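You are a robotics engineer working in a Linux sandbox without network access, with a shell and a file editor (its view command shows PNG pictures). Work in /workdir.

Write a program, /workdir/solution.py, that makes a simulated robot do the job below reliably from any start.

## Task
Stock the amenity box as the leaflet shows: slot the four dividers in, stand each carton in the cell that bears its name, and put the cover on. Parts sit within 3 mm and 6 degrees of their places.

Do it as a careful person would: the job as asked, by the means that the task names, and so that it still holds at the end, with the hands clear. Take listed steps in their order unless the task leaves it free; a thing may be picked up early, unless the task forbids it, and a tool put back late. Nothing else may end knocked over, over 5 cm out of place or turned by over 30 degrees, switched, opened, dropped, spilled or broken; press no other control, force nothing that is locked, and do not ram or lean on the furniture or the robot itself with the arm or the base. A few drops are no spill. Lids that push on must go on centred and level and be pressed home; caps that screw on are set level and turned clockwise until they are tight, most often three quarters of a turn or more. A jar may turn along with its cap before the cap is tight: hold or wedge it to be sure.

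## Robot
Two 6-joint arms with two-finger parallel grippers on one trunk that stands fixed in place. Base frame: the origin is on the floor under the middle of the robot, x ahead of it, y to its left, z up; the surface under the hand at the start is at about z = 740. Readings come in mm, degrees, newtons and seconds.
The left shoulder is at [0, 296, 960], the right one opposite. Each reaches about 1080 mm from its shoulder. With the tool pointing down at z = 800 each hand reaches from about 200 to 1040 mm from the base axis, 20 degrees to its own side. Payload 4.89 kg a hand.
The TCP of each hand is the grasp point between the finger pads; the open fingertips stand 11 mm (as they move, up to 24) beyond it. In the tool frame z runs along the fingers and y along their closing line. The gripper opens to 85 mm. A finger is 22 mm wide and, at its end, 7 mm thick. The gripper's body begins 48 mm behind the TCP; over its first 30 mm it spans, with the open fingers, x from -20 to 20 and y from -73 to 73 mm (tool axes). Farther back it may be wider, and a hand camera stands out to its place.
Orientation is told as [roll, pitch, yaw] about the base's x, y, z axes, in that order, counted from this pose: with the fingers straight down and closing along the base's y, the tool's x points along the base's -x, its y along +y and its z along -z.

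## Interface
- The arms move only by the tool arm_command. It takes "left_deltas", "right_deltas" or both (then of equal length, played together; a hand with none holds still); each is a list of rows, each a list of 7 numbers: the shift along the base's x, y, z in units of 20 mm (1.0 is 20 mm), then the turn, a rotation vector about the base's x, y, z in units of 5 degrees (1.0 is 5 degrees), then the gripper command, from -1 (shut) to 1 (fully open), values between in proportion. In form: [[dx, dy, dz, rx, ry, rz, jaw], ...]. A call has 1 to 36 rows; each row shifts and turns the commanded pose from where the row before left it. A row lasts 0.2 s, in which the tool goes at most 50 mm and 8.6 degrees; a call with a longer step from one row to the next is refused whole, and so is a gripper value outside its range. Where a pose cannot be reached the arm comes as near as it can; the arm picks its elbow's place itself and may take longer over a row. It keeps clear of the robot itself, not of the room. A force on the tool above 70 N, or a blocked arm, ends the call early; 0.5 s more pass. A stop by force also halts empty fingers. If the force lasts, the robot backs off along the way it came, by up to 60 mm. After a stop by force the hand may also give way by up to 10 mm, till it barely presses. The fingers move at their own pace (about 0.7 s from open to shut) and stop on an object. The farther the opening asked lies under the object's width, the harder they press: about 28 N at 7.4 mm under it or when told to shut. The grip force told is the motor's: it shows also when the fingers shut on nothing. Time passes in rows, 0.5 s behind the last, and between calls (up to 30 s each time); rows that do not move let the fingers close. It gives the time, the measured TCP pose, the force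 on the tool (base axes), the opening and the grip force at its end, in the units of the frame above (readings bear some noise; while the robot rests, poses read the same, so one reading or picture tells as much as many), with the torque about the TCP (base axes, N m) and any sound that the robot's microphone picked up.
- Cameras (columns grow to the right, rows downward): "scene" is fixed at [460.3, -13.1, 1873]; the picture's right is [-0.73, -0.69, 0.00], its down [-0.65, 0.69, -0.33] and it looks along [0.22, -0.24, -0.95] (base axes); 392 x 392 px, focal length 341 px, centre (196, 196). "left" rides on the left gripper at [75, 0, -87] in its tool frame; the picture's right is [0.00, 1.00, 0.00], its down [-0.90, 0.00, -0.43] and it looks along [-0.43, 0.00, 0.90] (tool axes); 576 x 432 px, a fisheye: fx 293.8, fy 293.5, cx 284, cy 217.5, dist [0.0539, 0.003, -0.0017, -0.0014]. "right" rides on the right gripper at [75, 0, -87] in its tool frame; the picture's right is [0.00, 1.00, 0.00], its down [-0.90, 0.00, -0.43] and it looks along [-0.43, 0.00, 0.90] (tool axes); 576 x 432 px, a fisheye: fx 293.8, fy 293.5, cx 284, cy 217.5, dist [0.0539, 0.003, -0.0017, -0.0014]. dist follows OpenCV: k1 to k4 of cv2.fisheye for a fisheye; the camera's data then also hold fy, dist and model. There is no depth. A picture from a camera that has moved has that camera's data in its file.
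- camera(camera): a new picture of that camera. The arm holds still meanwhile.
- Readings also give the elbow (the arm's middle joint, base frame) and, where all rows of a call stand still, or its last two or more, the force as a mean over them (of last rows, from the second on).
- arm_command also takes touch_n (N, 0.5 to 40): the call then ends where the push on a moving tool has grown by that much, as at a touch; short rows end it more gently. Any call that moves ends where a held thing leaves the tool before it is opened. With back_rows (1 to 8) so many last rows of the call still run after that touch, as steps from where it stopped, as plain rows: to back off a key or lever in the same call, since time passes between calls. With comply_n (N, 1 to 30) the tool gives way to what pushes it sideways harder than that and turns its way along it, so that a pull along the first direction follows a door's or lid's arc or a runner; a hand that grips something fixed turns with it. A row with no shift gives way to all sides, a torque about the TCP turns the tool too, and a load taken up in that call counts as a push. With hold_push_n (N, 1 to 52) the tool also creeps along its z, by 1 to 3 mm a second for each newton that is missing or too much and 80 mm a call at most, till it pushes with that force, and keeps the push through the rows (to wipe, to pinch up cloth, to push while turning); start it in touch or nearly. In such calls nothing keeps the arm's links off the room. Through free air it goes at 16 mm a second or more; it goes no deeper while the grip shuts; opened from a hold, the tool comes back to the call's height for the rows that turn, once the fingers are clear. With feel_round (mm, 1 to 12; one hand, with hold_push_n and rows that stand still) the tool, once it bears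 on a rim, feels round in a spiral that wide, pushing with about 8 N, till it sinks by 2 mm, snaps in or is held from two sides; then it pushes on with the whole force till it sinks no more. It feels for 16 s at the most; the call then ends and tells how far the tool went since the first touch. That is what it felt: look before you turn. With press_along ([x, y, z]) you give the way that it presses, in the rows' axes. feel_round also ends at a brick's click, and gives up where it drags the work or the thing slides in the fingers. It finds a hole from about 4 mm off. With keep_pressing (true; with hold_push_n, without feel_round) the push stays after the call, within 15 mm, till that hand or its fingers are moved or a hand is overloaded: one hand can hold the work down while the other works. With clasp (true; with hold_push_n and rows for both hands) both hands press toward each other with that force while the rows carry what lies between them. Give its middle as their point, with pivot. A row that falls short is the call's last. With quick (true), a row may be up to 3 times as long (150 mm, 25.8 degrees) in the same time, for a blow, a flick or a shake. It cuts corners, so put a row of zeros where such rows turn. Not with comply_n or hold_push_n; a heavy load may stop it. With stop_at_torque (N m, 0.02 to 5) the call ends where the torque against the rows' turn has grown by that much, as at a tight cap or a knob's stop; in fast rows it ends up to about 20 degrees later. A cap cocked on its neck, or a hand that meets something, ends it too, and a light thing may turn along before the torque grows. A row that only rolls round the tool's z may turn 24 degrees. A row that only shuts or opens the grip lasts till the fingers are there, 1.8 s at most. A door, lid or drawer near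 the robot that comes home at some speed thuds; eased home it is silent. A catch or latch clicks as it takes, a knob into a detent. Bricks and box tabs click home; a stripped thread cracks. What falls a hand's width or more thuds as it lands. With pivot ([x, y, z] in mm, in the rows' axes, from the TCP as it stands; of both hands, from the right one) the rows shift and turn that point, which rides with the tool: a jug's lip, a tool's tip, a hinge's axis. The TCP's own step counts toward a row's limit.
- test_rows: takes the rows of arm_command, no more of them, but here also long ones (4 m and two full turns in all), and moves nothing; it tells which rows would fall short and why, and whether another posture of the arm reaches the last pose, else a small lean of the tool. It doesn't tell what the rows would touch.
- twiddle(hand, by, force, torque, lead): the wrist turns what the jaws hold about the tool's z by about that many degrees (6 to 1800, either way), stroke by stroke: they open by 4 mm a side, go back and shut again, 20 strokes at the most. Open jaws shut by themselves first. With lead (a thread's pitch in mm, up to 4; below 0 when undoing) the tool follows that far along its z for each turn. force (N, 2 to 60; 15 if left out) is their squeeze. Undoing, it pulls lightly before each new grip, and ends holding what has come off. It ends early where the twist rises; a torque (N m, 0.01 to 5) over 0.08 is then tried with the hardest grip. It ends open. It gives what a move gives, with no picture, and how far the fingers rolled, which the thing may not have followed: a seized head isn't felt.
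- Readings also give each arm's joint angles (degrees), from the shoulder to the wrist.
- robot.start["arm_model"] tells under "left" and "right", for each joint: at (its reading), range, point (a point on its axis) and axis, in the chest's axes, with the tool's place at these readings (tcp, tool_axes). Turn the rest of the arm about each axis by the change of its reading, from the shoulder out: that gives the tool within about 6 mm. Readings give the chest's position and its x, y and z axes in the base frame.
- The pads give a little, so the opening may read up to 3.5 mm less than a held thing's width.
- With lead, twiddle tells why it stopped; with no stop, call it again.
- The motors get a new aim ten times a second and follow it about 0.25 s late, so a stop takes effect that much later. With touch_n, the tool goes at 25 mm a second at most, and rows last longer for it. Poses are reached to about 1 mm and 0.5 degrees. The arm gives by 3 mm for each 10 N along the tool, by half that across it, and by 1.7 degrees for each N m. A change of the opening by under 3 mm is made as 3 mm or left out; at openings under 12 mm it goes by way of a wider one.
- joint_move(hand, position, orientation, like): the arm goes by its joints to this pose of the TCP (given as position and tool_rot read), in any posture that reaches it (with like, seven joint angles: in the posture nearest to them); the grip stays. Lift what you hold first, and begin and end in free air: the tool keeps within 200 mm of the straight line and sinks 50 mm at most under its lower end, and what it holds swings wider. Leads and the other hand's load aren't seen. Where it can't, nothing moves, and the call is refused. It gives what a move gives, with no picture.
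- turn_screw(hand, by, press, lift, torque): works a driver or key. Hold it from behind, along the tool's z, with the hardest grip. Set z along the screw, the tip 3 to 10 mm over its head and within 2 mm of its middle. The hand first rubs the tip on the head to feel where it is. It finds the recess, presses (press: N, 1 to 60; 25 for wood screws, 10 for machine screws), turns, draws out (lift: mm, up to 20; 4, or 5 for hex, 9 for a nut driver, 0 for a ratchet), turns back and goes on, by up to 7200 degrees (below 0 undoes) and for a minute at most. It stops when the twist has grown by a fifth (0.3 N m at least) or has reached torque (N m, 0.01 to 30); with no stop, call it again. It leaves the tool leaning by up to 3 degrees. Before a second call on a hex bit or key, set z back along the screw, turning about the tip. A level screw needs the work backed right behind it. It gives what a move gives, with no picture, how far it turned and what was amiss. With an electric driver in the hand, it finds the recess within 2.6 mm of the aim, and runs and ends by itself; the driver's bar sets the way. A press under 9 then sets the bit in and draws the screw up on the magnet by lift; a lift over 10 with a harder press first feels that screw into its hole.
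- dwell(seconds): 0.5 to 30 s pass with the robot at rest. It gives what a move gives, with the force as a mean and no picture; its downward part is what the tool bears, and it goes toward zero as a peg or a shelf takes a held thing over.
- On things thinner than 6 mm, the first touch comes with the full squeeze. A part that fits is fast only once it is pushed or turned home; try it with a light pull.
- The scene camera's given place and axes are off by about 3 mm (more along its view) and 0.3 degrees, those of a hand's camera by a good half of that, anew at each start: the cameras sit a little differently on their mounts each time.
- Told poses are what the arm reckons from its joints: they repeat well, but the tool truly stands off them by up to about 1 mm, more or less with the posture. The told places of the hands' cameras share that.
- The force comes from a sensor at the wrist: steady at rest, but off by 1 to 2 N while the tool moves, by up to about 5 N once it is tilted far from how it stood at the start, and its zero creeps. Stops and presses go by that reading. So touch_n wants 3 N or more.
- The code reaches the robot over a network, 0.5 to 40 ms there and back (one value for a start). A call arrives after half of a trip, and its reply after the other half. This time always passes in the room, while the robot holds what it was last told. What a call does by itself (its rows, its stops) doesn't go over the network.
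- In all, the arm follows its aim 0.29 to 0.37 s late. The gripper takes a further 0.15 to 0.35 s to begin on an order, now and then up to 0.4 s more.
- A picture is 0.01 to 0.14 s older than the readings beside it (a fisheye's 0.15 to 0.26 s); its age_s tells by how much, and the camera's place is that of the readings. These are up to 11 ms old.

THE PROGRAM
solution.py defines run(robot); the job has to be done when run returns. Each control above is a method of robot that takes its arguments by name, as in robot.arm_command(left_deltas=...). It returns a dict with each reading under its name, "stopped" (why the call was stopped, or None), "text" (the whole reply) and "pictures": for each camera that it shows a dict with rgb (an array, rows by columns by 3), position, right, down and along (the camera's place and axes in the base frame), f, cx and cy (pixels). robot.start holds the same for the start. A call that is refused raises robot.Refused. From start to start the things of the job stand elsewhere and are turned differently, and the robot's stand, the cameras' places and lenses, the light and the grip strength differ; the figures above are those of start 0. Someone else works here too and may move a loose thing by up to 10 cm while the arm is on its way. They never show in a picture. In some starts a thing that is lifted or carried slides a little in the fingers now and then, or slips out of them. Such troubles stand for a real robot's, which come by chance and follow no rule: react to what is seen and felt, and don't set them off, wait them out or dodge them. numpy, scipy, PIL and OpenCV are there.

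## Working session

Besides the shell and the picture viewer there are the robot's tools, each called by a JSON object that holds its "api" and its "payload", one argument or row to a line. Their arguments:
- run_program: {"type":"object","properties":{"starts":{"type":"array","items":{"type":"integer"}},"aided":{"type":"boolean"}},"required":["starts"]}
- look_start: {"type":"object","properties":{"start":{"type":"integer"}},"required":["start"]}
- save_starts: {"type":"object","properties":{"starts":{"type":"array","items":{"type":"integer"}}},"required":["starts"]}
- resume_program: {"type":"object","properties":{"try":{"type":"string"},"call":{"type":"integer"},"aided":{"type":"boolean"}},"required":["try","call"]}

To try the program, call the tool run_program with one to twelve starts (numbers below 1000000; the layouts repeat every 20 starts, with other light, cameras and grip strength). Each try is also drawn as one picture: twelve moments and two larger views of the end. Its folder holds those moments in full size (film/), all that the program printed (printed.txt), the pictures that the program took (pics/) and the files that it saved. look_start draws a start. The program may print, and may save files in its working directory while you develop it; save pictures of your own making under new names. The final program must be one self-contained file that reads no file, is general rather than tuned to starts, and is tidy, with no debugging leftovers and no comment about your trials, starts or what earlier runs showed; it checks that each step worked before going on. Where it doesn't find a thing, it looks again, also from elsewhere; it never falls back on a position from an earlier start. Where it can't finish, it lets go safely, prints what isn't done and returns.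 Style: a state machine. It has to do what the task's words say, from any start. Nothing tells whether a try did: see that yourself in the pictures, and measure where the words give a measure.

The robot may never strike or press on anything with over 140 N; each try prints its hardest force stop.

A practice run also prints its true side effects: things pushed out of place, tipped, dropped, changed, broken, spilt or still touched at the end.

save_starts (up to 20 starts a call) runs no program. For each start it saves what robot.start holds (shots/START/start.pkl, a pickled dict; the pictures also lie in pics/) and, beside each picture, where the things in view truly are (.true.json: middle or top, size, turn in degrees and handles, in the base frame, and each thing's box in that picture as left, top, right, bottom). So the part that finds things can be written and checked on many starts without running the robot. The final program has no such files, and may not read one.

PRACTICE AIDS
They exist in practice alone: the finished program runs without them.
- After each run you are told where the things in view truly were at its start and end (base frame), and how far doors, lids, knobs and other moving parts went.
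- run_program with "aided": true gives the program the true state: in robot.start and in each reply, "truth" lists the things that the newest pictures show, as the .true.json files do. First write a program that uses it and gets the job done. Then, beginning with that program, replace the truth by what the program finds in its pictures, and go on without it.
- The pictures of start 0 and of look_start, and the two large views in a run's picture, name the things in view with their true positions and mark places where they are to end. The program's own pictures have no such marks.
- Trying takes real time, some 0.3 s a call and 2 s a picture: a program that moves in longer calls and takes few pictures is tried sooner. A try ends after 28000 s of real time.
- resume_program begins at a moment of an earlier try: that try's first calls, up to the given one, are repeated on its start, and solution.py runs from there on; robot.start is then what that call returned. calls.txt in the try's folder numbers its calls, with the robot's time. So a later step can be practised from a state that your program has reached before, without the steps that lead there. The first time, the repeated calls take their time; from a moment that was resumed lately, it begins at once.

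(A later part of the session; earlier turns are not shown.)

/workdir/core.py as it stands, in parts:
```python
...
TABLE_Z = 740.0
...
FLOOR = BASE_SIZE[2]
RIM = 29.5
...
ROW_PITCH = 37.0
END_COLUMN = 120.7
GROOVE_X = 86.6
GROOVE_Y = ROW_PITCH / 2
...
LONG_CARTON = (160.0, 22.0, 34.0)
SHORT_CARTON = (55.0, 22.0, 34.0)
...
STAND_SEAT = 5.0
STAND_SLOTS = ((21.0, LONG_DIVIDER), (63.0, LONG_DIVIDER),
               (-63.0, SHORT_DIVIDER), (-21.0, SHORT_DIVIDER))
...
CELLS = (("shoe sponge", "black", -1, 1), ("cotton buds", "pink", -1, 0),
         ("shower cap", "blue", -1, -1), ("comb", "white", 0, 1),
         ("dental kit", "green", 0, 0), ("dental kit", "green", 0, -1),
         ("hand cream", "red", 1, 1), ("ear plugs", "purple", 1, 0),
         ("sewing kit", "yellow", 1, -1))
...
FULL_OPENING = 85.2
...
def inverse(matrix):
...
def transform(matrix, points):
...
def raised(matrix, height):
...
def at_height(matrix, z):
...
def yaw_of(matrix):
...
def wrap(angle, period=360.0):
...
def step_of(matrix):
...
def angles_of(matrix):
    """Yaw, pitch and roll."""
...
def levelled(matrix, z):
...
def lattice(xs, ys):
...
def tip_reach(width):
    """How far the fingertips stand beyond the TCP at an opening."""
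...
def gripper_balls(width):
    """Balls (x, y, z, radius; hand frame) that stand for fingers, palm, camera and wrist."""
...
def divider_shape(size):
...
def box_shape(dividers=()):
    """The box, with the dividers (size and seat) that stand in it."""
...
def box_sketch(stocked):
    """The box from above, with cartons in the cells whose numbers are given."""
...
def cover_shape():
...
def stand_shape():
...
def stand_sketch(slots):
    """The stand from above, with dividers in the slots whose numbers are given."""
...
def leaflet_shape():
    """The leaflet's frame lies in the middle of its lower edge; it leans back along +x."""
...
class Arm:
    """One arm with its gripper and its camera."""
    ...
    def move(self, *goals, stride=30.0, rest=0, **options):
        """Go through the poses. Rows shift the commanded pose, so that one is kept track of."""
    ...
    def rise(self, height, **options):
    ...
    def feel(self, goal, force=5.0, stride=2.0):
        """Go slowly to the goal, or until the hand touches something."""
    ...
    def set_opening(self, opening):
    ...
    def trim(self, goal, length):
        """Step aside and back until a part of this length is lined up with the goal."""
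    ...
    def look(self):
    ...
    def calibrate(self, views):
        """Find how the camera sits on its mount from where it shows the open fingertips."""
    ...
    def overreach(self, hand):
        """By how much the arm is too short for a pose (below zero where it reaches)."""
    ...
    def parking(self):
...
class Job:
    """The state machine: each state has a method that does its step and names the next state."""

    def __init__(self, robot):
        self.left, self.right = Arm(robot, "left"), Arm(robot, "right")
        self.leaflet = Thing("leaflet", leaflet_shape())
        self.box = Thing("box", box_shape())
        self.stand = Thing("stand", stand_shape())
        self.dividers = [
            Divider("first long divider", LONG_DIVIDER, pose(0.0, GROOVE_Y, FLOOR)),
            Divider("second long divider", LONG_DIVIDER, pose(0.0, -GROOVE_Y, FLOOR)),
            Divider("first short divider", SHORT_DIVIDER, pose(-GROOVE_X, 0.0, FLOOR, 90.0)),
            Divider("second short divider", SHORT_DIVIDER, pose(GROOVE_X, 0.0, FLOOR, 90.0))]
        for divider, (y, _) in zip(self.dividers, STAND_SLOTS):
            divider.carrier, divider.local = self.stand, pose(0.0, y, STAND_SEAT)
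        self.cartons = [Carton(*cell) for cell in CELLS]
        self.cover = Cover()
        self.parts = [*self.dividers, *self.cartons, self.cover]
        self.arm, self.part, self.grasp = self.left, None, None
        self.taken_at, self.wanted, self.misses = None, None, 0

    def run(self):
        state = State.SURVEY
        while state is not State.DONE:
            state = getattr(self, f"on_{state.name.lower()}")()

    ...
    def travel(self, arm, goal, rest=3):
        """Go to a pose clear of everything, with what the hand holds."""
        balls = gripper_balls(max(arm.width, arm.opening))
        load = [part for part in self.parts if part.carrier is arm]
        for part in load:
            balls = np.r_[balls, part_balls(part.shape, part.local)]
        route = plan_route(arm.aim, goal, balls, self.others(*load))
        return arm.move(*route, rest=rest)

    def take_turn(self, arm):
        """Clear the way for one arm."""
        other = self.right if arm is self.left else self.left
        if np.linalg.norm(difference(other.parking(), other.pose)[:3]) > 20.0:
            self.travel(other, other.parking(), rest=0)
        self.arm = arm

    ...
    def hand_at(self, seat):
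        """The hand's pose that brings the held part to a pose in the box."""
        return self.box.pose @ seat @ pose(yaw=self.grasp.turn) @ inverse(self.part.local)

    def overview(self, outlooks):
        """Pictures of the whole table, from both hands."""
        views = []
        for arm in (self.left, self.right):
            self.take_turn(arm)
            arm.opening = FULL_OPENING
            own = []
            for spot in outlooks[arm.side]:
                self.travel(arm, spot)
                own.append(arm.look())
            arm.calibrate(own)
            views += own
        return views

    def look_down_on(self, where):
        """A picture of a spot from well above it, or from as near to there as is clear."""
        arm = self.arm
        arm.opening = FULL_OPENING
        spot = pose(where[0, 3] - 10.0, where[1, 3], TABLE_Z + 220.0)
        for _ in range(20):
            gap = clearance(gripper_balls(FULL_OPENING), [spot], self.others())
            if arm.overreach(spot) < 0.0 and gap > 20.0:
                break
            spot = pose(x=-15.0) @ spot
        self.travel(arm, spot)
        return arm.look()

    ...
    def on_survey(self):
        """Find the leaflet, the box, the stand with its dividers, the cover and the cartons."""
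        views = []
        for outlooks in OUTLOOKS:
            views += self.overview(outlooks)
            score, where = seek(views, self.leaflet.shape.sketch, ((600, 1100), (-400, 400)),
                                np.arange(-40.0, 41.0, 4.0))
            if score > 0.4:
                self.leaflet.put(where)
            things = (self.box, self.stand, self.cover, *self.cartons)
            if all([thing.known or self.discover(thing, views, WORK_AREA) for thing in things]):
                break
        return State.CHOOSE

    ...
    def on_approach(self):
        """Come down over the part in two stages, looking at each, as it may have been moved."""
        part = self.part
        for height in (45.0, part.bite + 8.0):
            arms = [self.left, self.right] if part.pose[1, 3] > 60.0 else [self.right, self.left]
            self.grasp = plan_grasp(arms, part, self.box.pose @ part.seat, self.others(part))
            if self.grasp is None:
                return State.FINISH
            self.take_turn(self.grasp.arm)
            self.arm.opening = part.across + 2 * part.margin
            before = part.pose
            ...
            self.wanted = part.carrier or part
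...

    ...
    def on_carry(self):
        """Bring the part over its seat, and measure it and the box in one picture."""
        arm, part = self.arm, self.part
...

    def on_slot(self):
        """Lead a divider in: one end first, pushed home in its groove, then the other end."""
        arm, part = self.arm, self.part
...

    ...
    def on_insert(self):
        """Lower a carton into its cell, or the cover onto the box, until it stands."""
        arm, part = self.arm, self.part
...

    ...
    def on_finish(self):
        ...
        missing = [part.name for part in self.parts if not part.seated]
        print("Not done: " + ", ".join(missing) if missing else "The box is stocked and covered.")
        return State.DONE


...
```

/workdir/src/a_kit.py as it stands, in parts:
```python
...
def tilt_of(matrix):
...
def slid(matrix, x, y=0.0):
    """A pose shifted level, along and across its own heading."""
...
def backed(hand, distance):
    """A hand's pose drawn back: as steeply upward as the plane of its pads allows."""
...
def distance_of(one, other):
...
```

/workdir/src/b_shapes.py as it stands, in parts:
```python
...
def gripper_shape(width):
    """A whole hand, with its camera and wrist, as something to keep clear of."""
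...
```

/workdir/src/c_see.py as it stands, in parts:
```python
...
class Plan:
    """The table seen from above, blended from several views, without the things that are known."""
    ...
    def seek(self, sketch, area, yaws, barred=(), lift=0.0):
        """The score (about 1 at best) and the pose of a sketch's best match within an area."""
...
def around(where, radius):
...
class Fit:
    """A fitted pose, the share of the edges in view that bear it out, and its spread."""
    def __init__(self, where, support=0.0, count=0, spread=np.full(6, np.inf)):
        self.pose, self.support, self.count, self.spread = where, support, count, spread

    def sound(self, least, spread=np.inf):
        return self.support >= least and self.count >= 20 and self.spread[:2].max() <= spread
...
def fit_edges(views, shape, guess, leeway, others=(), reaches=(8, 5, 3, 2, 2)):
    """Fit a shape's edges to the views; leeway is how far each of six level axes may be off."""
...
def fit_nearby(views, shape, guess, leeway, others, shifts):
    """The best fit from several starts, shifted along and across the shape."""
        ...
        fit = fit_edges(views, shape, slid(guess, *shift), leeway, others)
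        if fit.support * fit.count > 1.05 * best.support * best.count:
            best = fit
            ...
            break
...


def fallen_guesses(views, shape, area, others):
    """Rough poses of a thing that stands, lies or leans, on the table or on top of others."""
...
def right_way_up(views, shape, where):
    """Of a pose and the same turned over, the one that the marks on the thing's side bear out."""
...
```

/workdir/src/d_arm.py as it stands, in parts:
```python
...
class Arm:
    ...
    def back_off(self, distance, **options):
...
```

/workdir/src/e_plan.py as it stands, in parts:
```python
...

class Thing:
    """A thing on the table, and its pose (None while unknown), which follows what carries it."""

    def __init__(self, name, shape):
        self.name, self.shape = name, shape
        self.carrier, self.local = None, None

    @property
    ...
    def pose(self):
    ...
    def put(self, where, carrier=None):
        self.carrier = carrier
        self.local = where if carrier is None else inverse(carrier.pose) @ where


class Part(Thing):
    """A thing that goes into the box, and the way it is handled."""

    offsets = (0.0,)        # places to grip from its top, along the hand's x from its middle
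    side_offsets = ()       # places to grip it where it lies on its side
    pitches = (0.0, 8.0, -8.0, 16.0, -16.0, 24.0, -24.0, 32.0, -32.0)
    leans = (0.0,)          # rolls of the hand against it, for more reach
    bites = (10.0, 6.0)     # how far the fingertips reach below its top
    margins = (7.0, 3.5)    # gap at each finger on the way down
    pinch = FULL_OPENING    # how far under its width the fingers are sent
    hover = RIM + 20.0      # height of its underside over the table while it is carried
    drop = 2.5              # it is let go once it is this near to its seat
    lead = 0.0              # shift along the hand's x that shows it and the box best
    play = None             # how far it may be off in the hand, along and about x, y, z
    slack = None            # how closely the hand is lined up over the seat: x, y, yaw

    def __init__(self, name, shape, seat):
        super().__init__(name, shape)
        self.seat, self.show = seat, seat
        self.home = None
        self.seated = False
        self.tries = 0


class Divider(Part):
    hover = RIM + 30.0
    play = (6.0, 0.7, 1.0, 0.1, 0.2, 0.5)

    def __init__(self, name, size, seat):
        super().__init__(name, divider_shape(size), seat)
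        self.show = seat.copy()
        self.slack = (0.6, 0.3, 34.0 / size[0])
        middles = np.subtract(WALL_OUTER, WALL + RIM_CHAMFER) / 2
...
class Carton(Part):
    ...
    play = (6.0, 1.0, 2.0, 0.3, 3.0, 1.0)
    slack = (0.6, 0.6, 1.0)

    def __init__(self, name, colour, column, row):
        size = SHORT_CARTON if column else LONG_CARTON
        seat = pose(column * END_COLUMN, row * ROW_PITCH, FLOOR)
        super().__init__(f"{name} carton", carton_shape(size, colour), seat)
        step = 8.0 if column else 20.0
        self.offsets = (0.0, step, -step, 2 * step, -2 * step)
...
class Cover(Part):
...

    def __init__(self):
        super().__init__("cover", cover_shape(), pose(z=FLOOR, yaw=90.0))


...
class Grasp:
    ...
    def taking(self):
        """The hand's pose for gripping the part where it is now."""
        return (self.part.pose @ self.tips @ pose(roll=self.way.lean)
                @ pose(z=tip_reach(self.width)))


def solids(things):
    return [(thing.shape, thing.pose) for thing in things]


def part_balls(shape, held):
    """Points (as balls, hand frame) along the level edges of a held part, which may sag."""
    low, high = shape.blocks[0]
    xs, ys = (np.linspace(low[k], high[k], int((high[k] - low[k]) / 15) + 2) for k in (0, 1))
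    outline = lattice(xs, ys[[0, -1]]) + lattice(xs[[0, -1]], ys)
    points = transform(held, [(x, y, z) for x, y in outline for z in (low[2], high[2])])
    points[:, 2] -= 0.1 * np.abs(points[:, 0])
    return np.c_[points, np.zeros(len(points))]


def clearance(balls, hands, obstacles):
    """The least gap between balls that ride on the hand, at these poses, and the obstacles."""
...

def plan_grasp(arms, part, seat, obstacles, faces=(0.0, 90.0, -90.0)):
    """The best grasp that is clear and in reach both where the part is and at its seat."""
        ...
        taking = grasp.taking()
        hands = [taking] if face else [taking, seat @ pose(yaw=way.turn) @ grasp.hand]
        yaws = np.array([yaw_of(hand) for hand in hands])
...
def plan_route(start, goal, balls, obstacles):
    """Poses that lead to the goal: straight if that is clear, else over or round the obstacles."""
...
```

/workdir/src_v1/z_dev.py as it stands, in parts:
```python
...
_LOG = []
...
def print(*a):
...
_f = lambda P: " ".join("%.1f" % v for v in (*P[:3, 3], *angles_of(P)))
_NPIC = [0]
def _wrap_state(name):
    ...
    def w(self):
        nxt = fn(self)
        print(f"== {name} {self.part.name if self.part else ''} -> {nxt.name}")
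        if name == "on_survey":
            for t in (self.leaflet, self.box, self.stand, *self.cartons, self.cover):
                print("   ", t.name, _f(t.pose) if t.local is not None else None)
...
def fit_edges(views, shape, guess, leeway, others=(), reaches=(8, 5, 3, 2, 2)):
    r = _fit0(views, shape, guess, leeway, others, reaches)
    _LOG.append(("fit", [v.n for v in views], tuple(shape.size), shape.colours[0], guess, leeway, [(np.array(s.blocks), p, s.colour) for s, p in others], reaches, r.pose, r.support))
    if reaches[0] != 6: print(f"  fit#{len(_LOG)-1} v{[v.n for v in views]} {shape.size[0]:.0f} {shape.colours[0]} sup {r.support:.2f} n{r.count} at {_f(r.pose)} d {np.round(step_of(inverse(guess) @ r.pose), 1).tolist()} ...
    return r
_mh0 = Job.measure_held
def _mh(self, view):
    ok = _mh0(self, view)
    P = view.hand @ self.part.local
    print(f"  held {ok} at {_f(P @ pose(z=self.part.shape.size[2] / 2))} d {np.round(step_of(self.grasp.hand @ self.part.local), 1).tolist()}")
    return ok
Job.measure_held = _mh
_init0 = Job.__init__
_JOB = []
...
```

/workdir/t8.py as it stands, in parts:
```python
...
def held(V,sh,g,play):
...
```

```bash
cd /workdir && grep -n "160 .* sx 3.00" runs/01[467]*/log.txt | grep -v "v\[0, 1" | awk -F: '{print $1}' | uniq -c; f=$(grep -l "v\[[0-9]*\] 160 .*sup 0.73 .* sx 3.00" runs/01[467]*/log.txt | head -1); echo $f; n=$(grep -n "v\[[0-9]*\] 160 .*sup 0.73 .* sx 3.00" $f | head -1 | cut -d: -f1); sed -n "$((n-4)),$((n+32))p" $f | cut -c1-150 | sed -e 's/ T\[[^]]*\]//'
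```

```text
      1 runs/014_start15/log.txt
     28 runs/014_start6/log.txt
      1 runs/017_start28/log.txt
runs/014_start6/log.txt
== on_choose dental kit carton -> APPROACH
  r n6  -> 822.1 -225.6 833.6 48.2 0.0 -0.2 F[-0.3, -0.2, -0.5] w36.0 g0.1 t462.8 
  truth [([755.0, 77.0, 755.0], 101.0, 0), ([968.0, -210.0, 757.0], -104.0, 0), ([841.0, -206.0, 757.0], 48.0, 0), ([595.0, -138.0, 757.0], -164.0, 0)
  look 43
  fit#429 v[43] 160 green sup 0.73 n104 at 821.3 -226.8 740.1 48.1 0.0 0.0 d [0.0, 0.0, 0.1, 0.0, 0.0, -0.1] sx 3.00
  fit#430 v[43] 160 green sup 0.02 n2 at 813.4 -219.7 740.0 51.8 0.0 -0.0 d [-0.0, 1.6, -0.0, -0.0, 0.0, 3.6] sx 3.00
  fit#431 v[43] 160 green sup 0.00 n0 at 828.7 -233.5 740.0 47.4 0.0 0.0 d [-0.1, -0.9, -0.0, 0.0, 0.0, -0.8] sx 2.90
  fit#432 v[43] 160 green sup 0.67 n112 at 827.3 -220.1 740.1 48.0 0.0 0.0 d [0.0, -0.0, 0.1, 0.0, 0.0, -0.1] sx 3.00
  fit#433 v[43] 160 green sup 0.69 n98 at 815.3 -233.5 740.1 48.1 0.0 0.0 d [0.0, 0.0, 0.1, 0.0, 0.0, -0.1] sx 3.00
  r n4  -> 821.3 -226.0 806.3 48.2 0.0 -0.2 F[-0.7, -0.1, -0.3] w36.0 g0.0 t464.5 
  truth [([755.0, 77.0, 755.0], 101.0, 0), ([968.0, -210.0, 757.0], -104.0, 0), ([841.0, -206.0, 757.0], 48.0, 0), ([595.0, -138.0, 757.0], -164.0, 0)
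  look 44
  fit#436 v[44] 160 green sup 0.70 n100 at 821.4 -226.8 740.3 48.0 -0.0 0.0 d [0.0, -0.1, 0.3, 0.0, -0.0, -0.1] sx 3.00
  fit#437 v[44] 160 green sup 0.01 n2 at 813.2 -219.5 740.0 49.2 -0.0 -0.0 d [0.0, 1.9, 0.0, -0.0, -0.0, 1.1] sx 3.00
  fit#438 v[44] 160 green sup 0.02 n2 at 828.5 -233.3 740.0 47.6 0.0 0.0 d [-0.1, -0.7, -0.0, 0.0, 0.0, -0.5] sx 2.89
  fit#439 v[44] 160 green sup 0.64 n108 at 827.4 -220.2 740.3 48.0 -0.0 0.0 d [0.0, -0.1, 0.3, 0.0, -0.0, -0.1] sx 3.00
  fit#440 v[44] 160 green sup 0.65 n92 at 815.3 -233.5 740.2 48.0 -0.0 0.0 d [0.0, -0.1, 0.2, 0.0, -0.0, -0.1] sx 3.00
== on_approach dental kit carton -> GRASP
  r n1  -> 821.3 -226.0 806.3 48.2 0.0 -0.2 F[-0.5, -0.9, -0.4] w36.0 g0.0 t465.5 
  r n10 {'touch_n': 6.0} -> 822.1 -225.7 788.1 48.2 0.0 -0.2 F[-0.2, 0.1, 0.2] w36.0 g0.0 t468.1 
  r n4  -> 822.1 -225.8 788.2 48.2 0.0 -0.2 F[-0.7, 0.2, -0.1] w21.6 g11.8 t470.1 
  r n7  -> 821.5 -226.0 838.1 48.2 0.0 -0.2 F[-0.8, -0.4, -0.4] w21.6 g11.9 t472.1 
== on_grasp dental kit carton -> CARRY
  r n16  -> 754.6 77.4 837.9 101.5 0.1 -0.3 F[-0.7, -0.6, -0.5] w21.6 g12.4 t476.0 
  truth [([755.0, 77.0, 755.0], 101.0, 0), ([968.0, -210.0, 757.0], -104.0, 0), ([750.0, 104.0, 807.0], 101.0, 0), ([595.0, -138.0, 757.0], -164.0, 0)
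  look 45
  held True at 753.2 82.1 806.2 101.4 0.4 -0.3 d [4.9, -0.0, -1.3, 0.0, 0.4, -0.2]
  fit#456 v[45] 335 wood sup 0.73 n451 at 753.5 76.7 740.3 101.4 0.0 -0.2 d [1.0, 0.7, 0.3, -0.2, 0.0, -0.0] sx 0.10
  fit#457 v[45] 335 wood sup 0.33 n113 at 740.7 73.9 739.6 101.6 0.0 0.0 d [0.9, 4.8, -0.4, 0.0, 0.0, 0.2] sx 0.15
  fit#458 v[45] 335 wood sup 0.35 n99 at 763.8 78.8 739.9 102.1 0.0 -0.0 d [1.1, -0.9, -0.1, -0.0, 0.0, 0.7] sx 0.09
  fit#459 v[45] 335 wood sup 0.68 n391 at 751.7 85.9 740.3 101.4 0.0 -0.2 d [1.4, 0.7, 0.3, -0.2, 0.0, -0.0] sx 0.18
  fit#460 v[45] 335 wood sup 0.67 n386 at 755.0 69.4 740.3 101.4 0.0 -0.2 d [2.6, 0.7, 0.3, -0.2, 0.0, -0.0] sx 0.18
== on_carry dental kit carton -> INSERT
  r n1  -> 755.3 72.2 835.2 101.5 -0.4 -0.2 F[-0.5, -0.6, -0.6] w21.6 g12.5 t477.3 
  r n30 {'touch_n': 5.0} -> 755.0 71.8 795.9 101.6 -0.3 -0.2 F[-0.7, -0.8, 0.6] w21.6 g12.1 t483.8 STOP
== on_insert dental kit carton -> RELEASE
  r n4  -> 755.0 71.9 795.9 101.5 -0.3 -0.2 F[-0.8, -0.2, -0.6] w28.8 g0.0 t485.6 
```

```bash
cd /workdir && python3 - <<'E'
import re
p='src/e_plan.py';s=open(p).read()
s=s.replace('''class Thing:
    """A thing on the table, and its pose (None while unknown), which follows what carries it."""

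    def __init__(self, name, shape):
        self.name, self.shape = name, shape
        self.carrier, self.local = None, None
''','''class Place:
    """A pose (None while unknown) that follows what carries it."""

    def __init__(self, carrier=None, local=None):
        self.carrier, self.local = carrier, local
''')
s=s.replace('''        self.local = where if carrier is None else inverse(carrier.pose) @ where

''','''        self.local = where if carrier is None else inverse(carrier.pose) @ where

    def offset(self, where):
        """How far a part at a pose is from here: along, across, up, in yaw and in tilt."""
        local = inverse(self.pose) @ where
        return np.abs([*local[:3, 3], wrap(yaw_of(local), 180.0), tilt_of(local)])


class Thing(Place):
    """A thing on the table."""

    def __init__(self, name, shape):
        super().__init__()
        self.name, self.shape = name, shape

''')
s=s.replace('''    slack = None            # how closely the hand is lined up over the seat: x, y, yaw

    def __init__(self, name, shape, seat):
        super().__init__(name, shape)
        self.seat, self.show = seat, seat
        self.home = None
        self.seated = False
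        self.tries = 0
''','''    slack = None            # how closely the hand is lined up over the seat: x, y, yaw
    tolerance = 3.0         # how far from its seat it may be seen

    def __init__(self, name, shape, seat):
        super().__init__(name, shape)
        self.seat = seat            # where it belongs
        self.show = seat.local      # over where in the box it is measured
        self.home = Place()         # where it stood at first
        self.watch = None           # the arm that checked it, and from where
        self.seated = self.doubted = False
        self.tries = 0

    def in_place(self):
        along, across, up, yaw, tilt = self.seat.offset(self.pose)
        limit = self.tolerance + (0.6 if self.tries > 2 else 0.0)
        return np.hypot(along, across) < limit and up < 2.5 and max(yaw, tilt) < 4.0
''')
s=s.replace('''    def __init__(self, name, size, seat):
        super().__init__(name, divider_shape(size), seat)
        self.show = seat.copy()
''','''    def __init__(self, name, size, seat, home):
        super().__init__(name, divider_shape(size), seat)
        self.home, self.carrier, self.local = home, home.carrier, home.local
        self.show = seat.local.copy()
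''')
s=s.replace('''    slack = (0.6, 0.6, 1.0)

    def __init__(self, name, colour, column, row):
        size = SHORT_CARTON if column else LONG_CARTON
        seat = pose(column * END_COLUMN, row * ROW_PITCH, FLOOR)
''','''    slack = (0.6, 0.6, 1.0)
    tolerance = 2.1

    def __init__(self, box, name, colour, column, row):
        size = SHORT_CARTON if column else LONG_CARTON
        seat = Place(box, pose(column * END_COLUMN, row * ROW_PITCH, FLOOR))
''')
s=s.replace('''    def __init__(self):
        super().__init__("cover", cover_shape(), pose(z=FLOOR, yaw=90.0))
''','''    def __init__(self, box):
        super().__init__("cover", cover_shape(), Place(box, pose(z=FLOOR, yaw=90.0)))
''')
s=s.replace('''                @ pose(z=tip_reach(self.width)))

''','''                @ pose(z=tip_reach(self.width)))

    def holds(self):
        arm = self.way.arm
        return arm.grip > 3.0 and arm.width > max(2.0, self.squeeze + 1.0)

    def shut(self):
        """Shut the fingers; tells whether they have the part, and opens them if not."""
        arm = self.way.arm
        arm.set_opening(self.squeeze)
        if self.holds() and abs(arm.width - self.width) < 3.5:
            self.part.carrier, self.part.local = arm, inverse(self.hand)
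            return True
        arm.set_opening(self.opening)
        return False

''')
s=s.replace('''def part_balls(shape, held):
    """Points (as balls, hand frame) along the level edges of a held part, which may sag."""
    low, high = shape.blocks[0]
    xs, ys = (np.linspace(low[k], high[k], int((high[k] - low[k]) / 15) + 2) for k in (0, 1))
    outline = lattice(xs, ys[[0, -1]]) + lattice(xs[[0, -1]], ys)
    points = transform(held, [(x, y, z) for x, y in outline for z in (low[2], high[2])])
    points[:, 2] -= 0.1 * np.abs(points[:, 0])
''','''def part_balls(shape, held=np.eye(4), sag=0.0):
    """Points (as balls) along the level edges of a part, which may sag where it is held."""
    low, high = shape.blocks[0]
    xs, ys = (np.linspace(low[k], high[k], int((high[k] - low[k]) / 15) + 2) for k in (0, 1))
    outline = lattice(xs, ys[[0, -1]]) + lattice(xs[[0, -1]], ys)
    points = transform(held, [(x, y, z) for x, y in outline for z in (low[2], high[2])])
    points[:, 2] -= sag * np.abs(points[:, 0])
''')
s=s.replace('def plan_grasp(arms, part, seat, obstacles','def plan_grasp(arms, part, obstacles')
s=s.replace('[taking, seat @ pose(yaw=way.turn) @ grasp.hand]','[taking, part.seat.pose @ pose(yaw=way.turn) @ grasp.hand]')
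open(p,'w').write(s)
E
cat > src/f_job.py <<'E'
# ---------------------------------------------------------------- the job

WORK_AREA = ((280.0, 1120.0), (-720.0, 720.0))
LEAFLET_AREA = ((600.0, 1100.0), (-400.0, 400.0))
RESTING = (3.0, 3.0, 0.7, 0.15, 0.15, 3.0)
FALLEN = (10.0, 10.0, 10.0, 20.0, 10.0, 10.0)
SHIFTS = ((0, 0), (0, 9), (0, -9), (9, 0), (-9, 0))
SIDE_LOOKS = ((-60.0, 90.0), (-60.0, -90.0), (80.0, 0.0))
SLOT_AIMS = (0.0, 0.0, 0.9, -0.9)
MAX_TRIES = 10
MAX_REFUSALS = 3

# two rounds of looks at the whole table, and the share of its edges a thing must show in each
ROUNDS = (
    ({"left": (pose(450, 250, 1080), pose(680, 200, 1100, pitch=-15)),
      "right": (pose(450, -350, 1080), pose(700, -350, 1090, pitch=-15))}, 0.7),
    ({"left": (pose(560, 420, 1040), pose(560, 40, 1060)),
      "right": (pose(560, -140, 1060), pose(420, -560, 1020), pose(720, -540, 1030, pitch=-15))},
     0.5))


class Scene:
    """The things of the job, and the ways to find them in pictures."""

    def __init__(self):
        self.leaflet = Thing("leaflet", leaflet_shape())
        self.box = Thing("box", box_shape())
        self.stand = Thing("stand", stand_shape())
        names = ("first long", "second long", "first short", "second short")
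        seats = (pose(0.0, GROOVE_Y, FLOOR), pose(0.0, -GROOVE_Y, FLOOR),
                 pose(-GROOVE_X, 0.0, FLOOR, 90.0), pose(GROOVE_X, 0.0, FLOOR, 90.0))
        self.dividers = [Divider(f"{name} divider", size, Place(self.box, seat),
                                 Place(self.stand, pose(0.0, y, STAND_SEAT)))
                         for name, seat, (y, size) in zip(names, seats, STAND_SLOTS)]
        self.cartons = [Carton(self.box, *cell) for cell in CELLS]
        self.cover = Cover(self.box)
        self.parts = [*self.dividers, *self.cartons, self.cover]

    def others(self, *left_out):
        things = [self.leaflet, self.box, self.stand, *self.parts]
        return solids(thing for thing in things if thing.known and thing not in left_out)

    def sketch_of(self, thing):
        if thing is self.box:
            return box_sketch([n for n, part in enumerate(self.cartons) if part.carrier is thing])
        if thing is self.stand:
            return stand_sketch([n for n, part in enumerate(self.dividers) if part.carrier is thing])
        return thing.shape.sketch

    def judge(self, part):
        """Note whether a part is in its place; a divider there becomes part of the box's look."""
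        part.seated, part.doubted = part.in_place(), False
        if part.seated:
            part.put(part.pose, self.box)
        self.box.shape = box_shape([(divider.shape.size, divider.seat.local)
                                    for divider in self.dividers if divider.seated])

    def fit(self, thing, views, guess, shifts=((0.0, 0.0),)):
        """Fit a resting thing near a guess; what it carries goes along and hides its edges."""
        before = thing.local, thing.carrier
        thing.put(guess)
        fit = fit_nearby(views, thing.shape, guess, RESTING, self.others(thing), shifts)
        thing.local, thing.carrier = before
        fit.pose = pose(*fit.pose[:2, 3], guess[2, 3], yaw_of(fit.pose), *angles_of(guess)[1:])
        return fit

    def confirm(self, thing, views, least=0.6, spread=1.2):
        """Find a thing about where it is thought to be."""
        fit = self.fit(thing, views, thing.pose, SHIFTS)
        if fit.sound(least, spread):
            thing.put(fit.pose, thing.carrier)
        return fit.sound(least, spread)

    def locate(self, thing, view):
        """Find a thing where it was or, if it is the box or the stand, nearby."""
        return self.confirm(thing, [view]) or (
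            thing not in self.parts and self.discover(thing, [view], around(thing.pose, 130.0), 0.6))

    def discover(self, thing, views, area, least):
        """Search an area for a thing that stands on the table, away from the other things."""
        if thing in self.dividers:
            return False
        plan = Plan(views, solids(other for other in (self.leaflet, self.box, self.stand, self.cover)
                                  if other is not thing and other.known))
        barred = [(transform(other.pose, (x, 0, 0))[:2], 20.0) for other in self.cartons
                  if other is not thing and other.known and other.name == thing.name
                  for x in np.linspace(-0.5, 0.5, 7) * other.shape.size[0]]
        yaws = np.arange(0.0, 180.0 if thing in self.parts else 360.0, 5.0)
        best, merit = None, 0.0
        for _ in range(10):
            score, where = plan.seek(self.sketch_of(thing), area, yaws, barred)
            if score < 0.4 or merit > 0.85 + 0.3 * score:
                break
            barred.append((where[:2, 3], 45.0))
            where = self.fit(thing, views, where, SHIFTS).pose
            for fit in (self.fit(thing, [view], where) for view in views):
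                if fit.sound(least, 1.2) and fit.support + 0.3 * score > merit:
                    best, merit = where, fit.support + 0.3 * score
        if best is not None:
            thing.put(best)
        return best is not None

    def find_fallen(self, part, views, area):
        """Search an area for a part in any posture, also in its seat and where it came from."""
        others, balls, best = self.others(part), part_balls(part.shape), Fit(None)
        places = [place for place in (part.seat, part.home) if place.known]
        for guess in (*(place.pose for place in places),
                      *fallen_guesses(views, part.shape, area, others)):
            fit = fit_edges(views, part.shape, guess, FALLEN, others, (12, 8, 5, 3, 2, 2))
            if fit.sound(0.55, 1.2) and fit.merit > best.merit and (
                    clearance(balls, [fit.pose], others) > -3.0
                    or any((place.offset(fit.pose) < (40, 2.5, 25, 3, 20)).all() for place in places)):
                best = fit
        if best.pose is None:
            return False
        part.put(right_way_up(views, part.shape, best.pose))
        for place in places:
            if (place.offset(part.pose) < (40.0, 6.0, 2.5, 4.0, 4.0)).all():
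                part.put(levelled(part.pose, place.pose[2, 3]), place.carrier)
        return True

    def find(self, thing, views, area, least):
        """Search an area for a thing; with several views also for a part that has fallen over."""
        if thing in self.parts and self.box.known:
            self.confirm(self.box, views)
        found = self.discover(thing, views, area, least) or (
            thing in self.parts and len(views) > 1 and self.find_fallen(thing, views, area))
        if found and thing in self.parts and self.box.known:
            self.judge(thing)
        return found

    def measure_held(self, grasp, view):
        """Fit the held part in a picture; it may have slid along the fingers."""
        part, best = grasp.part, (0.0, None)
        for slide in np.arange(-18.0, 18.1, 3.0):
            guess = view.hand @ inverse(grasp.hand) @ pose(x=slide)
            fit = fit_edges([view], part.shape, guess, part.play, reaches=(6, 4, 2, 2))
            merit = fit.count - 2.0 * fit.spread[0] - 0.1 * abs(slide)
            if fit.support > 0.55 and fit.spread[0] < 1.0 and merit > best[0]:
                best = (merit, fit.pose)
        if best[1] is not None:
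            part.local = inverse(view.hand) @ best[1]
        return best[1] is not None


class State(enum.Enum):
    SURVEY = enum.auto()
    CHOOSE = enum.auto()
    SEARCH = enum.auto()
    APPROACH = enum.auto()
    GRASP = enum.auto()
    HAND_OVER = enum.auto()
    CARRY = enum.auto()
    REGRIP = enum.auto()
    SLOT = enum.auto()
    INSERT = enum.auto()
    RELEASE = enum.auto()
    CHECK = enum.auto()
    SET_DOWN = enum.auto()
    DROPPED = enum.auto()
    FINISH = enum.auto()
    DONE = enum.auto()


class Job:
    """The state machine: each state has a method that does its step and names the next state."""

    def __init__(self, robot):
        self.robot, self.scene = robot, Scene()
        self.left, self.right = Arm(robot, "left"), Arm(robot, "right")
        self.arm = self.left        # the arm whose turn it is
        self.part = None            # the part that is being put in
        self.grasp = None           # the way it is taken
        self.back = None            # where it can be set down
        self.wanted = None          # the thing to search for
        self.askew = False          # whether a divider has to be gripped anew
        self.misses = 0             # failed attempts with the present grasp

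    def run(self):
        state, refusals = State.SURVEY, 0
        while state is not State.DONE:
            try:
                state = getattr(self, f"on_{state.name.lower()}")()
            except self.robot.Refused as refusal:
                print(f"The robot refused a call: {refusal}")
                refusals += 1
                state = self.after_refusal(refusals)
        missing = [part.name for part in self.scene.parts if not part.seated]
        print("Not done: " + ", ".join(missing) if missing else "The box is stocked and covered.")

    def after_refusal(self, count):
        for arm in (self.left, self.right):
            arm.aim = arm.pose
        if count > MAX_REFUSALS + 2:
            return State.DONE
        if self.part is not None and self.part.carrier is self.arm:
            return State.SET_DOWN
        return State.FINISH if count > MAX_REFUSALS else State.CHOOSE

    # ------------------------------------------------------------ moving and looking

    def other(self, arm):
        return self.right if arm is self.left else self.left

    def arms_for(self, where):
        return [self.left, self.right] if where[1, 3] > 60.0 else [self.right, self.left]

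    def obstacles(self, arm, *left_out):
        other = self.other(arm)
        return [*self.scene.others(*left_out), (gripper_shape(other.width), other.pose)]

    def travel(self, arm, goal, rest=3):
        """Go to a pose clear of everything, with what the hand holds."""
        balls = gripper_balls(max(arm.width, arm.opening))
        load = [part for part in self.scene.parts if part.carrier is arm]
        for part in load:
            balls = np.r_[balls, part_balls(part.shape, part.local, sag=0.1)]
        if arm.move(*plan_route(arm.aim, goal, balls, self.obstacles(arm, *load)), rest=rest):
            arm.rise(15.0, stride=8.0, rest=rest)

    def take_turn(self, arm):
        """Clear the way for one arm."""
        other = self.other(arm)
        if distance_of(other.parking(), other.pose) > 20.0:
            self.travel(other, other.parking(), rest=0)
        self.arm = arm

    def hand_at(self, seat):
        """The hand's pose that brings the held part to a pose in the box."""
        return self.scene.box.pose @ seat @ pose(yaw=self.grasp.way.turn) @ inverse(self.part.local)

    def overview(self, outlooks):
        """Pictures of the whole table, from both hands."""
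        views = []
        for arm in (self.left, self.right):
            self.take_turn(arm)
            arm.opening = FULL_OPENING
            own = []
            for spot in outlooks[arm.side]:
                self.travel(arm, spot)
                own.append(arm.look())
            arm.calibrate(own)
            views += own
        return views

    def look_down_on(self, where):
        """A picture of a spot from well above it, or from as near to there as is clear."""
        arm = self.arm
        arm.opening = FULL_OPENING
        spot = pose(max(where[0, 3] - 10.0, 340.0), where[1, 3], TABLE_Z + 200.0)
        for _ in range(20):
            gap = clearance(gripper_balls(FULL_OPENING), [spot], self.obstacles(arm))
            if arm.overreach(spot) < 0.0 and gap > 20.0:
                break
            spot = pose(x=-15.0) @ spot
        self.travel(arm, spot)
        return arm.look()

    # ------------------------------------------------------------ states

    def on_survey(self):
        """Find the leaflet, the box, the stand with its dividers, the cover and the cartons."""
        scene, views = self.scene, []
        for outlooks, least in ROUNDS:
            views += self.overview(outlooks)
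            score, where = Plan(views).seek(scene.leaflet.shape.sketch, LEAFLET_AREA,
                                            np.arange(-40.0, 41.0, 4.0))
            if score > 0.4:
                scene.leaflet.put(where)
            if all([thing.known or scene.discover(thing, views, WORK_AREA, least)
                    for thing in (scene.box, scene.stand, scene.cover, *scene.cartons)]):
                break
        return State.CHOOSE

    def on_choose(self):
        """Keep to a part until it is in its place, then go on in the leaflet's order."""
        if self.part is None or self.part.seated:
            self.part = next((part for part in self.scene.parts if not part.seated), None)
        if self.part is None or self.part.tries >= MAX_TRIES:
            return State.FINISH
        if self.part.doubted:
            return State.CHECK
        self.part.tries += 1
        self.wanted = next((thing for thing in (self.scene.box, self.part.carrier or self.part)
                            if not thing.known), None)
        return State.APPROACH if self.wanted is None else State.SEARCH

    def on_search(self):
        """Look for a missing thing from above its last place, from around it, then everywhere."""
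        scene, thing = self.scene, self.wanted
        if thing.known:
            last, views = thing.pose, []
            self.take_turn(self.arms_for(last)[0])
            for offsets in ([(0.0, 0.0)], SIDE_LOOKS):
                views += [self.look_down_on(pose(*offset) @ last) for offset in offsets]
                if scene.find(thing, views, around(last, 150.0), 0.75):
                    return State.CHOOSE
        views = []
        for outlooks, least in ROUNDS:
            views += self.overview(outlooks)
            if scene.find(thing, views, WORK_AREA, least):
                return State.CHOOSE
        return State.FINISH

    def on_approach(self):
        """Come down over the part in two stages, looking at each, as it may have been moved."""
        scene, part = self.scene, self.part
        self.wanted = scene.stand if part.carrier is scene.stand else part
        for gap in (35.0, 8.0):
            before = part.pose
            grasp = self.grasp = plan_grasp(self.arms_for(before), part, scene.others(part))
            if grasp is None:
                return State.SEARCH
            self.take_turn(grasp.way.arm)
            self.arm.opening = grasp.opening
            self.travel(self.arm, backed(grasp.taking(), grasp.way.bite + gap))
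            if not scene.locate(self.wanted, self.arm.look()):
                return State.SEARCH
            if distance_of(part.pose, before) > 12.0:
                return State.CHOOSE
        return State.GRASP

    def on_grasp(self):
        """Take the part and lift it; under a thin one, the fingertips feel for the ground."""
        scene, arm, part, grasp = self.scene, self.arm, self.part, self.grasp
        goal, found = grasp.taking(), Place(part.carrier, part.local)
        arm.move(backed(goal, grasp.way.bite + 8.0))
        if arm.feel(backed(goal, -2.5 if grasp.thin else 0.0), force=6.0) and grasp.thin:
            arm.back_off(1.6)
        if distance_of(arm.pose, goal) > 3.5 or not grasp.shut():
            arm.back_off(30.0)
            self.wanted = part
            return State.SEARCH
        if not part.home.known:
            part.home.put(levelled(found.pose, TABLE_Z))
        self.back = found if grasp.face else part.home
        self.wanted, self.askew, self.misses = None, found.carrier is not scene.stand, 0
        arm.rise(max(30.0, TABLE_Z + part.hover - found.pose[2, 3]), stride=8.0)
        if not grasp.holds():
            return State.DROPPED
        if part is scene.cover and not all(carton.seated for carton in scene.cartons):
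            return State.SET_DOWN
        return State.HAND_OVER if grasp.face else State.CARRY

    def on_hand_over(self):
        """Pass a part that is held by its side to the other hand, which takes it by its top."""
        scene, part, giver, taker = self.scene, self.part, self.arm, self.other(self.arm)
        giver.move(giver.aim, rest=2)
        scene.measure_held(self.grasp, giver.look())
        side = np.sign(part.local[1, 2])
        yaw = 0.0 if side * giver.sign < 0 else -165.0 * giver.sign
        spot = pose(scene.box.pose[0, 3] - 170.0, scene.box.pose[1, 3], TABLE_Z + 140.0, yaw)
        self.travel(giver, spot @ pose(roll=45.0 * side) @ pose(pitch=self.grasp.way.pitch))
        if not self.grasp.holds():
            return State.DROPPED
        grasp = plan_grasp([taker], part, self.obstacles(taker, part), faces=(0.0,))
        if grasp is None:
            return State.SET_DOWN
        goal, taker.opening = grasp.taking(), grasp.opening
        self.travel(taker, goal @ pose(z=50.0))
        taker.move(goal @ pose(z=20.0), stride=8.0)
        if not taker.feel(goal) and grasp.shut():
            giver.set_opening(self.grasp.opening)
            self.arm, self.grasp, self.back = taker, grasp, part.home
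        free = self.other(self.arm)
        free.move(free.aim @ pose(z=60.0), stride=8.0)
        self.take_turn(self.arm)
        return State.CARRY if self.arm is taker else State.SET_DOWN

    def on_carry(self):
        """Bring the part over its seat, and measure it and the box in one picture."""
        scene, arm, part = self.scene, self.arm, self.part
        for _ in range(3):
            before = scene.box.pose
            self.travel(arm, slid(self.hand_at(at_height(part.show, part.hover)), part.lead))
            if not self.grasp.holds():
                return State.DROPPED
            view = arm.look()
            measured = scene.measure_held(self.grasp, view)
            if not scene.locate(scene.box, view):
                self.wanted = scene.box
                return State.SET_DOWN
            if distance_of(scene.box.pose, before) < 8.0:
                break
        if part not in scene.dividers:
            return State.INSERT if measured else State.SET_DOWN
        self.misses += not measured and not self.askew
        return State.SLOT if measured and not self.askew else State.REGRIP

    def on_regrip(self):
        """Stand a divider on a wall of the box and grip it anew, so it lies level in the hand."""
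        arm, part, grasp = self.arm, self.part, self.grasp
        if self.misses >= len(SLOT_AIMS):
            return State.SET_DOWN
        part.local = inverse(grasp.hand) @ pose(x=(grasp.hand @ part.local)[0, 3])
        goal = min((self.hand_at(wall) for wall in part.walls), key=arm.overreach)
        arm.move(raised(goal, 35.0))
        arm.move(raised(goal, 1.0), stride=3.0)
        if arm.feel(raised(goal, -4.0), force=4.0) and grasp.holds():
            arm.set_opening(grasp.width + 5.0)
            arm.move(at_height(arm.aim, goal[2, 3]))
            arm.set_opening(grasp.squeeze)
        arm.rise(part.hover - RIM, stride=8.0)
        self.askew = False
        return State.CARRY if grasp.holds() else State.DROPPED

    def on_slot(self):
        """Lead a divider in: one end first, pushed home in its groove, then the other end."""
        arm, part = self.arm, self.part
        aim = part.seat.local @ pose(y=SLOT_AIMS[self.misses])
        goal, seat = self.hand_at(aim), self.scene.box.pose @ aim
        length = part.shape.size[0]
        end = seat @ pose(yaw=0.0 if seat[:3, 0] @ goal[:3, 0] > 0 else 180.0) @ pose(x=-length / 2)

        def tipped(depth, tilt, shift, swing=0.0):
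            return end @ pose(shift, 0.0, RIM - FLOOR - depth, swing, -tilt) @ inverse(end) @ goal

        above = tipped(RIM + 6.0 - part.hover, part.tilt, 1.5)
        arm.move(above)
        arm.trim(above, part.slack)
        blocked = arm.feel(at_height(arm.aim, tipped(6.0, part.tilt, 1.5)[2, 3]), force=12.0)
        if not blocked:
            free = arm.torque
            arm.move(tipped(6.0, part.tilt, -0.7), stride=2.0)
            for number, aside in enumerate((0.0, 2.5, -2.5, 5.0, -5.0)):
                shift, swing = -1.5 - 0.4 * number, np.degrees(aside / length)
                arm.move(tipped(6.0, 0.0, shift, swing), stride=2.0, rest=2)
                blocked = np.linalg.norm(arm.torque - free) > 0.3
                if not blocked:
                    arm.move(tipped(9.0, 0.0, shift + 1.0, swing), stride=2.0)
                    arm.feel(at_height(arm.aim, goal[2, 3] - 7.0), force=16.0, stride=1.5)
                    break
        if not self.grasp.holds():
            return State.DROPPED
        if arm.pose[2, 3] < goal[2, 3] + part.drop:
            return State.RELEASE
        arm.move(at_height(arm.aim, above[2, 3] + 10.0), stride=6.0)
        self.misses += 1
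        return State.REGRIP if self.grasp.holds() else State.DROPPED

    def on_insert(self):
        """Lower a carton into its cell, or the cover onto the box, until it stands."""
        arm, part = self.arm, self.part
        goal = self.hand_at(part.seat.local)
        above = raised(goal, part.hover - FLOOR - 4.0)
        arm.move(above)
        arm.trim(above, part.slack)
        arm.feel(at_height(arm.aim, goal[2, 3] - 6.0), force=5.0, stride=1.5)
        if not self.grasp.holds():
            return State.DROPPED
        if arm.pose[2, 3] < goal[2, 3] + part.drop:
            return State.RELEASE
        arm.move(at_height(arm.aim, above[2, 3] + 4.0), stride=6.0)
        self.misses += 1
        return State.CARRY if self.misses < 2 else State.SET_DOWN

    def on_release(self):
        box, arm, part = self.scene.box, self.arm, self.part
        arm.set_opening(self.grasp.width + 7.0)
        part.put(part.seat.pose, box)
        arm.rise(40.0, stride=6.0, rest=3)
        part.watch = arm, Place(box, inverse(box.pose) @ arm.aim)
        return State.CHECK

    def on_check(self):
        """See whether the part stands in its place; if it is off, it is taken again."""
        scene, part = self.scene, self.part
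        self.wanted = part
        if part.watch is None:
            return State.SEARCH
        arm, spot = part.watch
        if part.doubted:
            self.take_turn(arm)
            arm.opening = self.grasp.opening
            self.travel(arm, spot.pose)
        view = arm.look()
        if part is not scene.cover:
            scene.confirm(scene.box, [view], spread=np.inf)
        if not scene.confirm(part, [view], least=0.45, spread=np.inf):
            return State.SEARCH
        scene.judge(part)
        return State.CHOOSE

    def on_set_down(self):
        """Put the held part back where it came from, and let go."""
        arm, part, back = self.arm, self.part, self.back
        hand = min((back.pose @ pose(yaw=turn) @ inverse(part.local) for turn in (0.0, 180.0)),
                   key=lambda hand: abs(yaw_of(hand)) + 2.0 * tilt_of(hand))
        self.travel(arm, raised(hand, part.hover), rest=0)
        if self.grasp.holds():
            arm.feel(at_height(arm.aim, hand[2, 3] - 6.0))
        if not self.grasp.holds():
            return State.DROPPED
        arm.set_opening(self.grasp.opening)
        part.put(part.pose, back.carrier)
        arm.back_off(40.0)
        self.part = None
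        return State.CHOOSE if self.wanted is None else State.SEARCH

    def on_dropped(self):
        """The part has left the fingers; cartons that it may have hit are to be checked again."""
        scene, part = self.scene, self.part
        part.put(levelled(part.pose, TABLE_Z))
        if clearance(part_balls(part.shape), [raised(part.pose, RIM)], solids([scene.box])) < 20.0:
            for carton in scene.cartons:
                if carton.seated:
                    carton.seated, carton.doubted = False, True
        self.arm.rise(40.0, stride=8.0)
        self.wanted = part
        return State.SEARCH

    def on_finish(self):
        for arm in (self.arm, self.other(self.arm)):
            self.travel(arm, arm.parking(), rest=0)
        return State.DONE


def run(robot):
    Job(robot).run()
E
python3 - <<'E'
p='/workdir/src/c_see.py';s=open(p).read()
s=s.replace('''        self.pose, self.support, self.count, self.spread = where, support, count, spread
''','''        self.pose, self.support, self.count, self.spread = where, support, count, spread
        self.merit = support * count
''')
s=s.replace("if fit.support * fit.count > 1.05 * best.support * best.count:","if fit.merit > 1.05 * best.merit:")
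open(p,'w').write(s)
p='/workdir/src/z_dev.py';s=open(p).read()
s=s.replace("for t in (self.leaflet, self.box, self.stand, *self.cartons, self.cover):","S = self.scene\n            for t in (S.leaflet, S.box, S.stand, *S.cartons, S.cover):")
s=s.replace('''_mh0 = Job.measure_held
def _mh(self, view):
    ok = _mh0(self, view)
    P = view.hand @ self.part.local
    print(f"  held {ok} at {_f(P @ pose(z=self.part.shape.size[2] / 2))} d {np.round(step_of(self.grasp.hand @ self.part.local), 1).tolist()}")
    return ok
Job.measure_held = _mh
''','''_mh0 = Scene.measure_held
def _mh(self, grasp, view):
    ok = _mh0(self, grasp, view)
    part = grasp.part
    P = view.hand @ part.local
    print(f"  held {ok} at {_f(P @ pose(z=part.shape.size[2] / 2))} d {np.round(step_of(grasp.hand @ part.local), 1).tolist()}")
    return ok
Scene.measure_held = _mh
_j0 = Scene.judge
def _j(self, part):
    _j0(self, part)
    print(f"  judge {part.name} {part.seated} {np.round(part.seat.offset(part.pose), 1).tolist()} at {_f(part.pose @ pose(z=part.shape.size[2] / 2))}")
Scene.judge = _j
_pg0 = plan_grasp
def plan_grasp(*a, **k):
    g = _pg0(*a, **k)
    print("  plan", g and (g.face, g.way.arm.side, *g.way[1:]))
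    return g
_QUIET = [0]
def _quiet(name):
    fn = getattr(Scene, name)
    def w(self, thing, *a, **k):
        _QUIET[0] += 1
        try: r = fn(self, thing, *a, **k)
        finally: _QUIET[0] -= 1
        print(f"  {name} {thing.name} v{[v.n for v in a[0]]} {r}", _f(thing.pose) if r else "")
        return r
    setattr(Scene, name, w)
_quiet("discover"); _quiet("find_fallen")
''')
s=s.replace('''    _LOG.append(("fit", [v.n''','''    if _QUIET[0]: return r
    _LOG.append(("fit", [v.n''')
s=s.replace('''        nxt = fn(self)
        print(f"== {name} {self.part.name if self.part else ''} -> {nxt.name}")''','''        p = self.part
        if name == "on_search": _LOG.append(("scene", _NPIC[0], self.wanted.name, [(t.pose if t.known else None, getattr(t.carrier, "name", None), getattr(t, "seated", False), t.home.pose if hasattr(t, "home") and t.home.known else None) for t in (self.scene.leaflet, self.scene.box, self.scene.stand, *self.scene.parts)], self.scene.parts.index(self.wanted) if self.wanted in self.scene.parts else None))
        nxt = fn(self)
        p = self.part or p
        print(f"== {name} {p.name if p else ''} -> {nxt.name}")''')
open(p,'w').write(s)
E
sh build.sh && python3 -c "import core" && python3 -m pyflakes core.py 2>/dev/null; awk 'length>101' core.py
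```

```text
                    or any((place.offset(fit.pose) < (40, 2.5, 25, 3, 20)).all() for place in places)):
```

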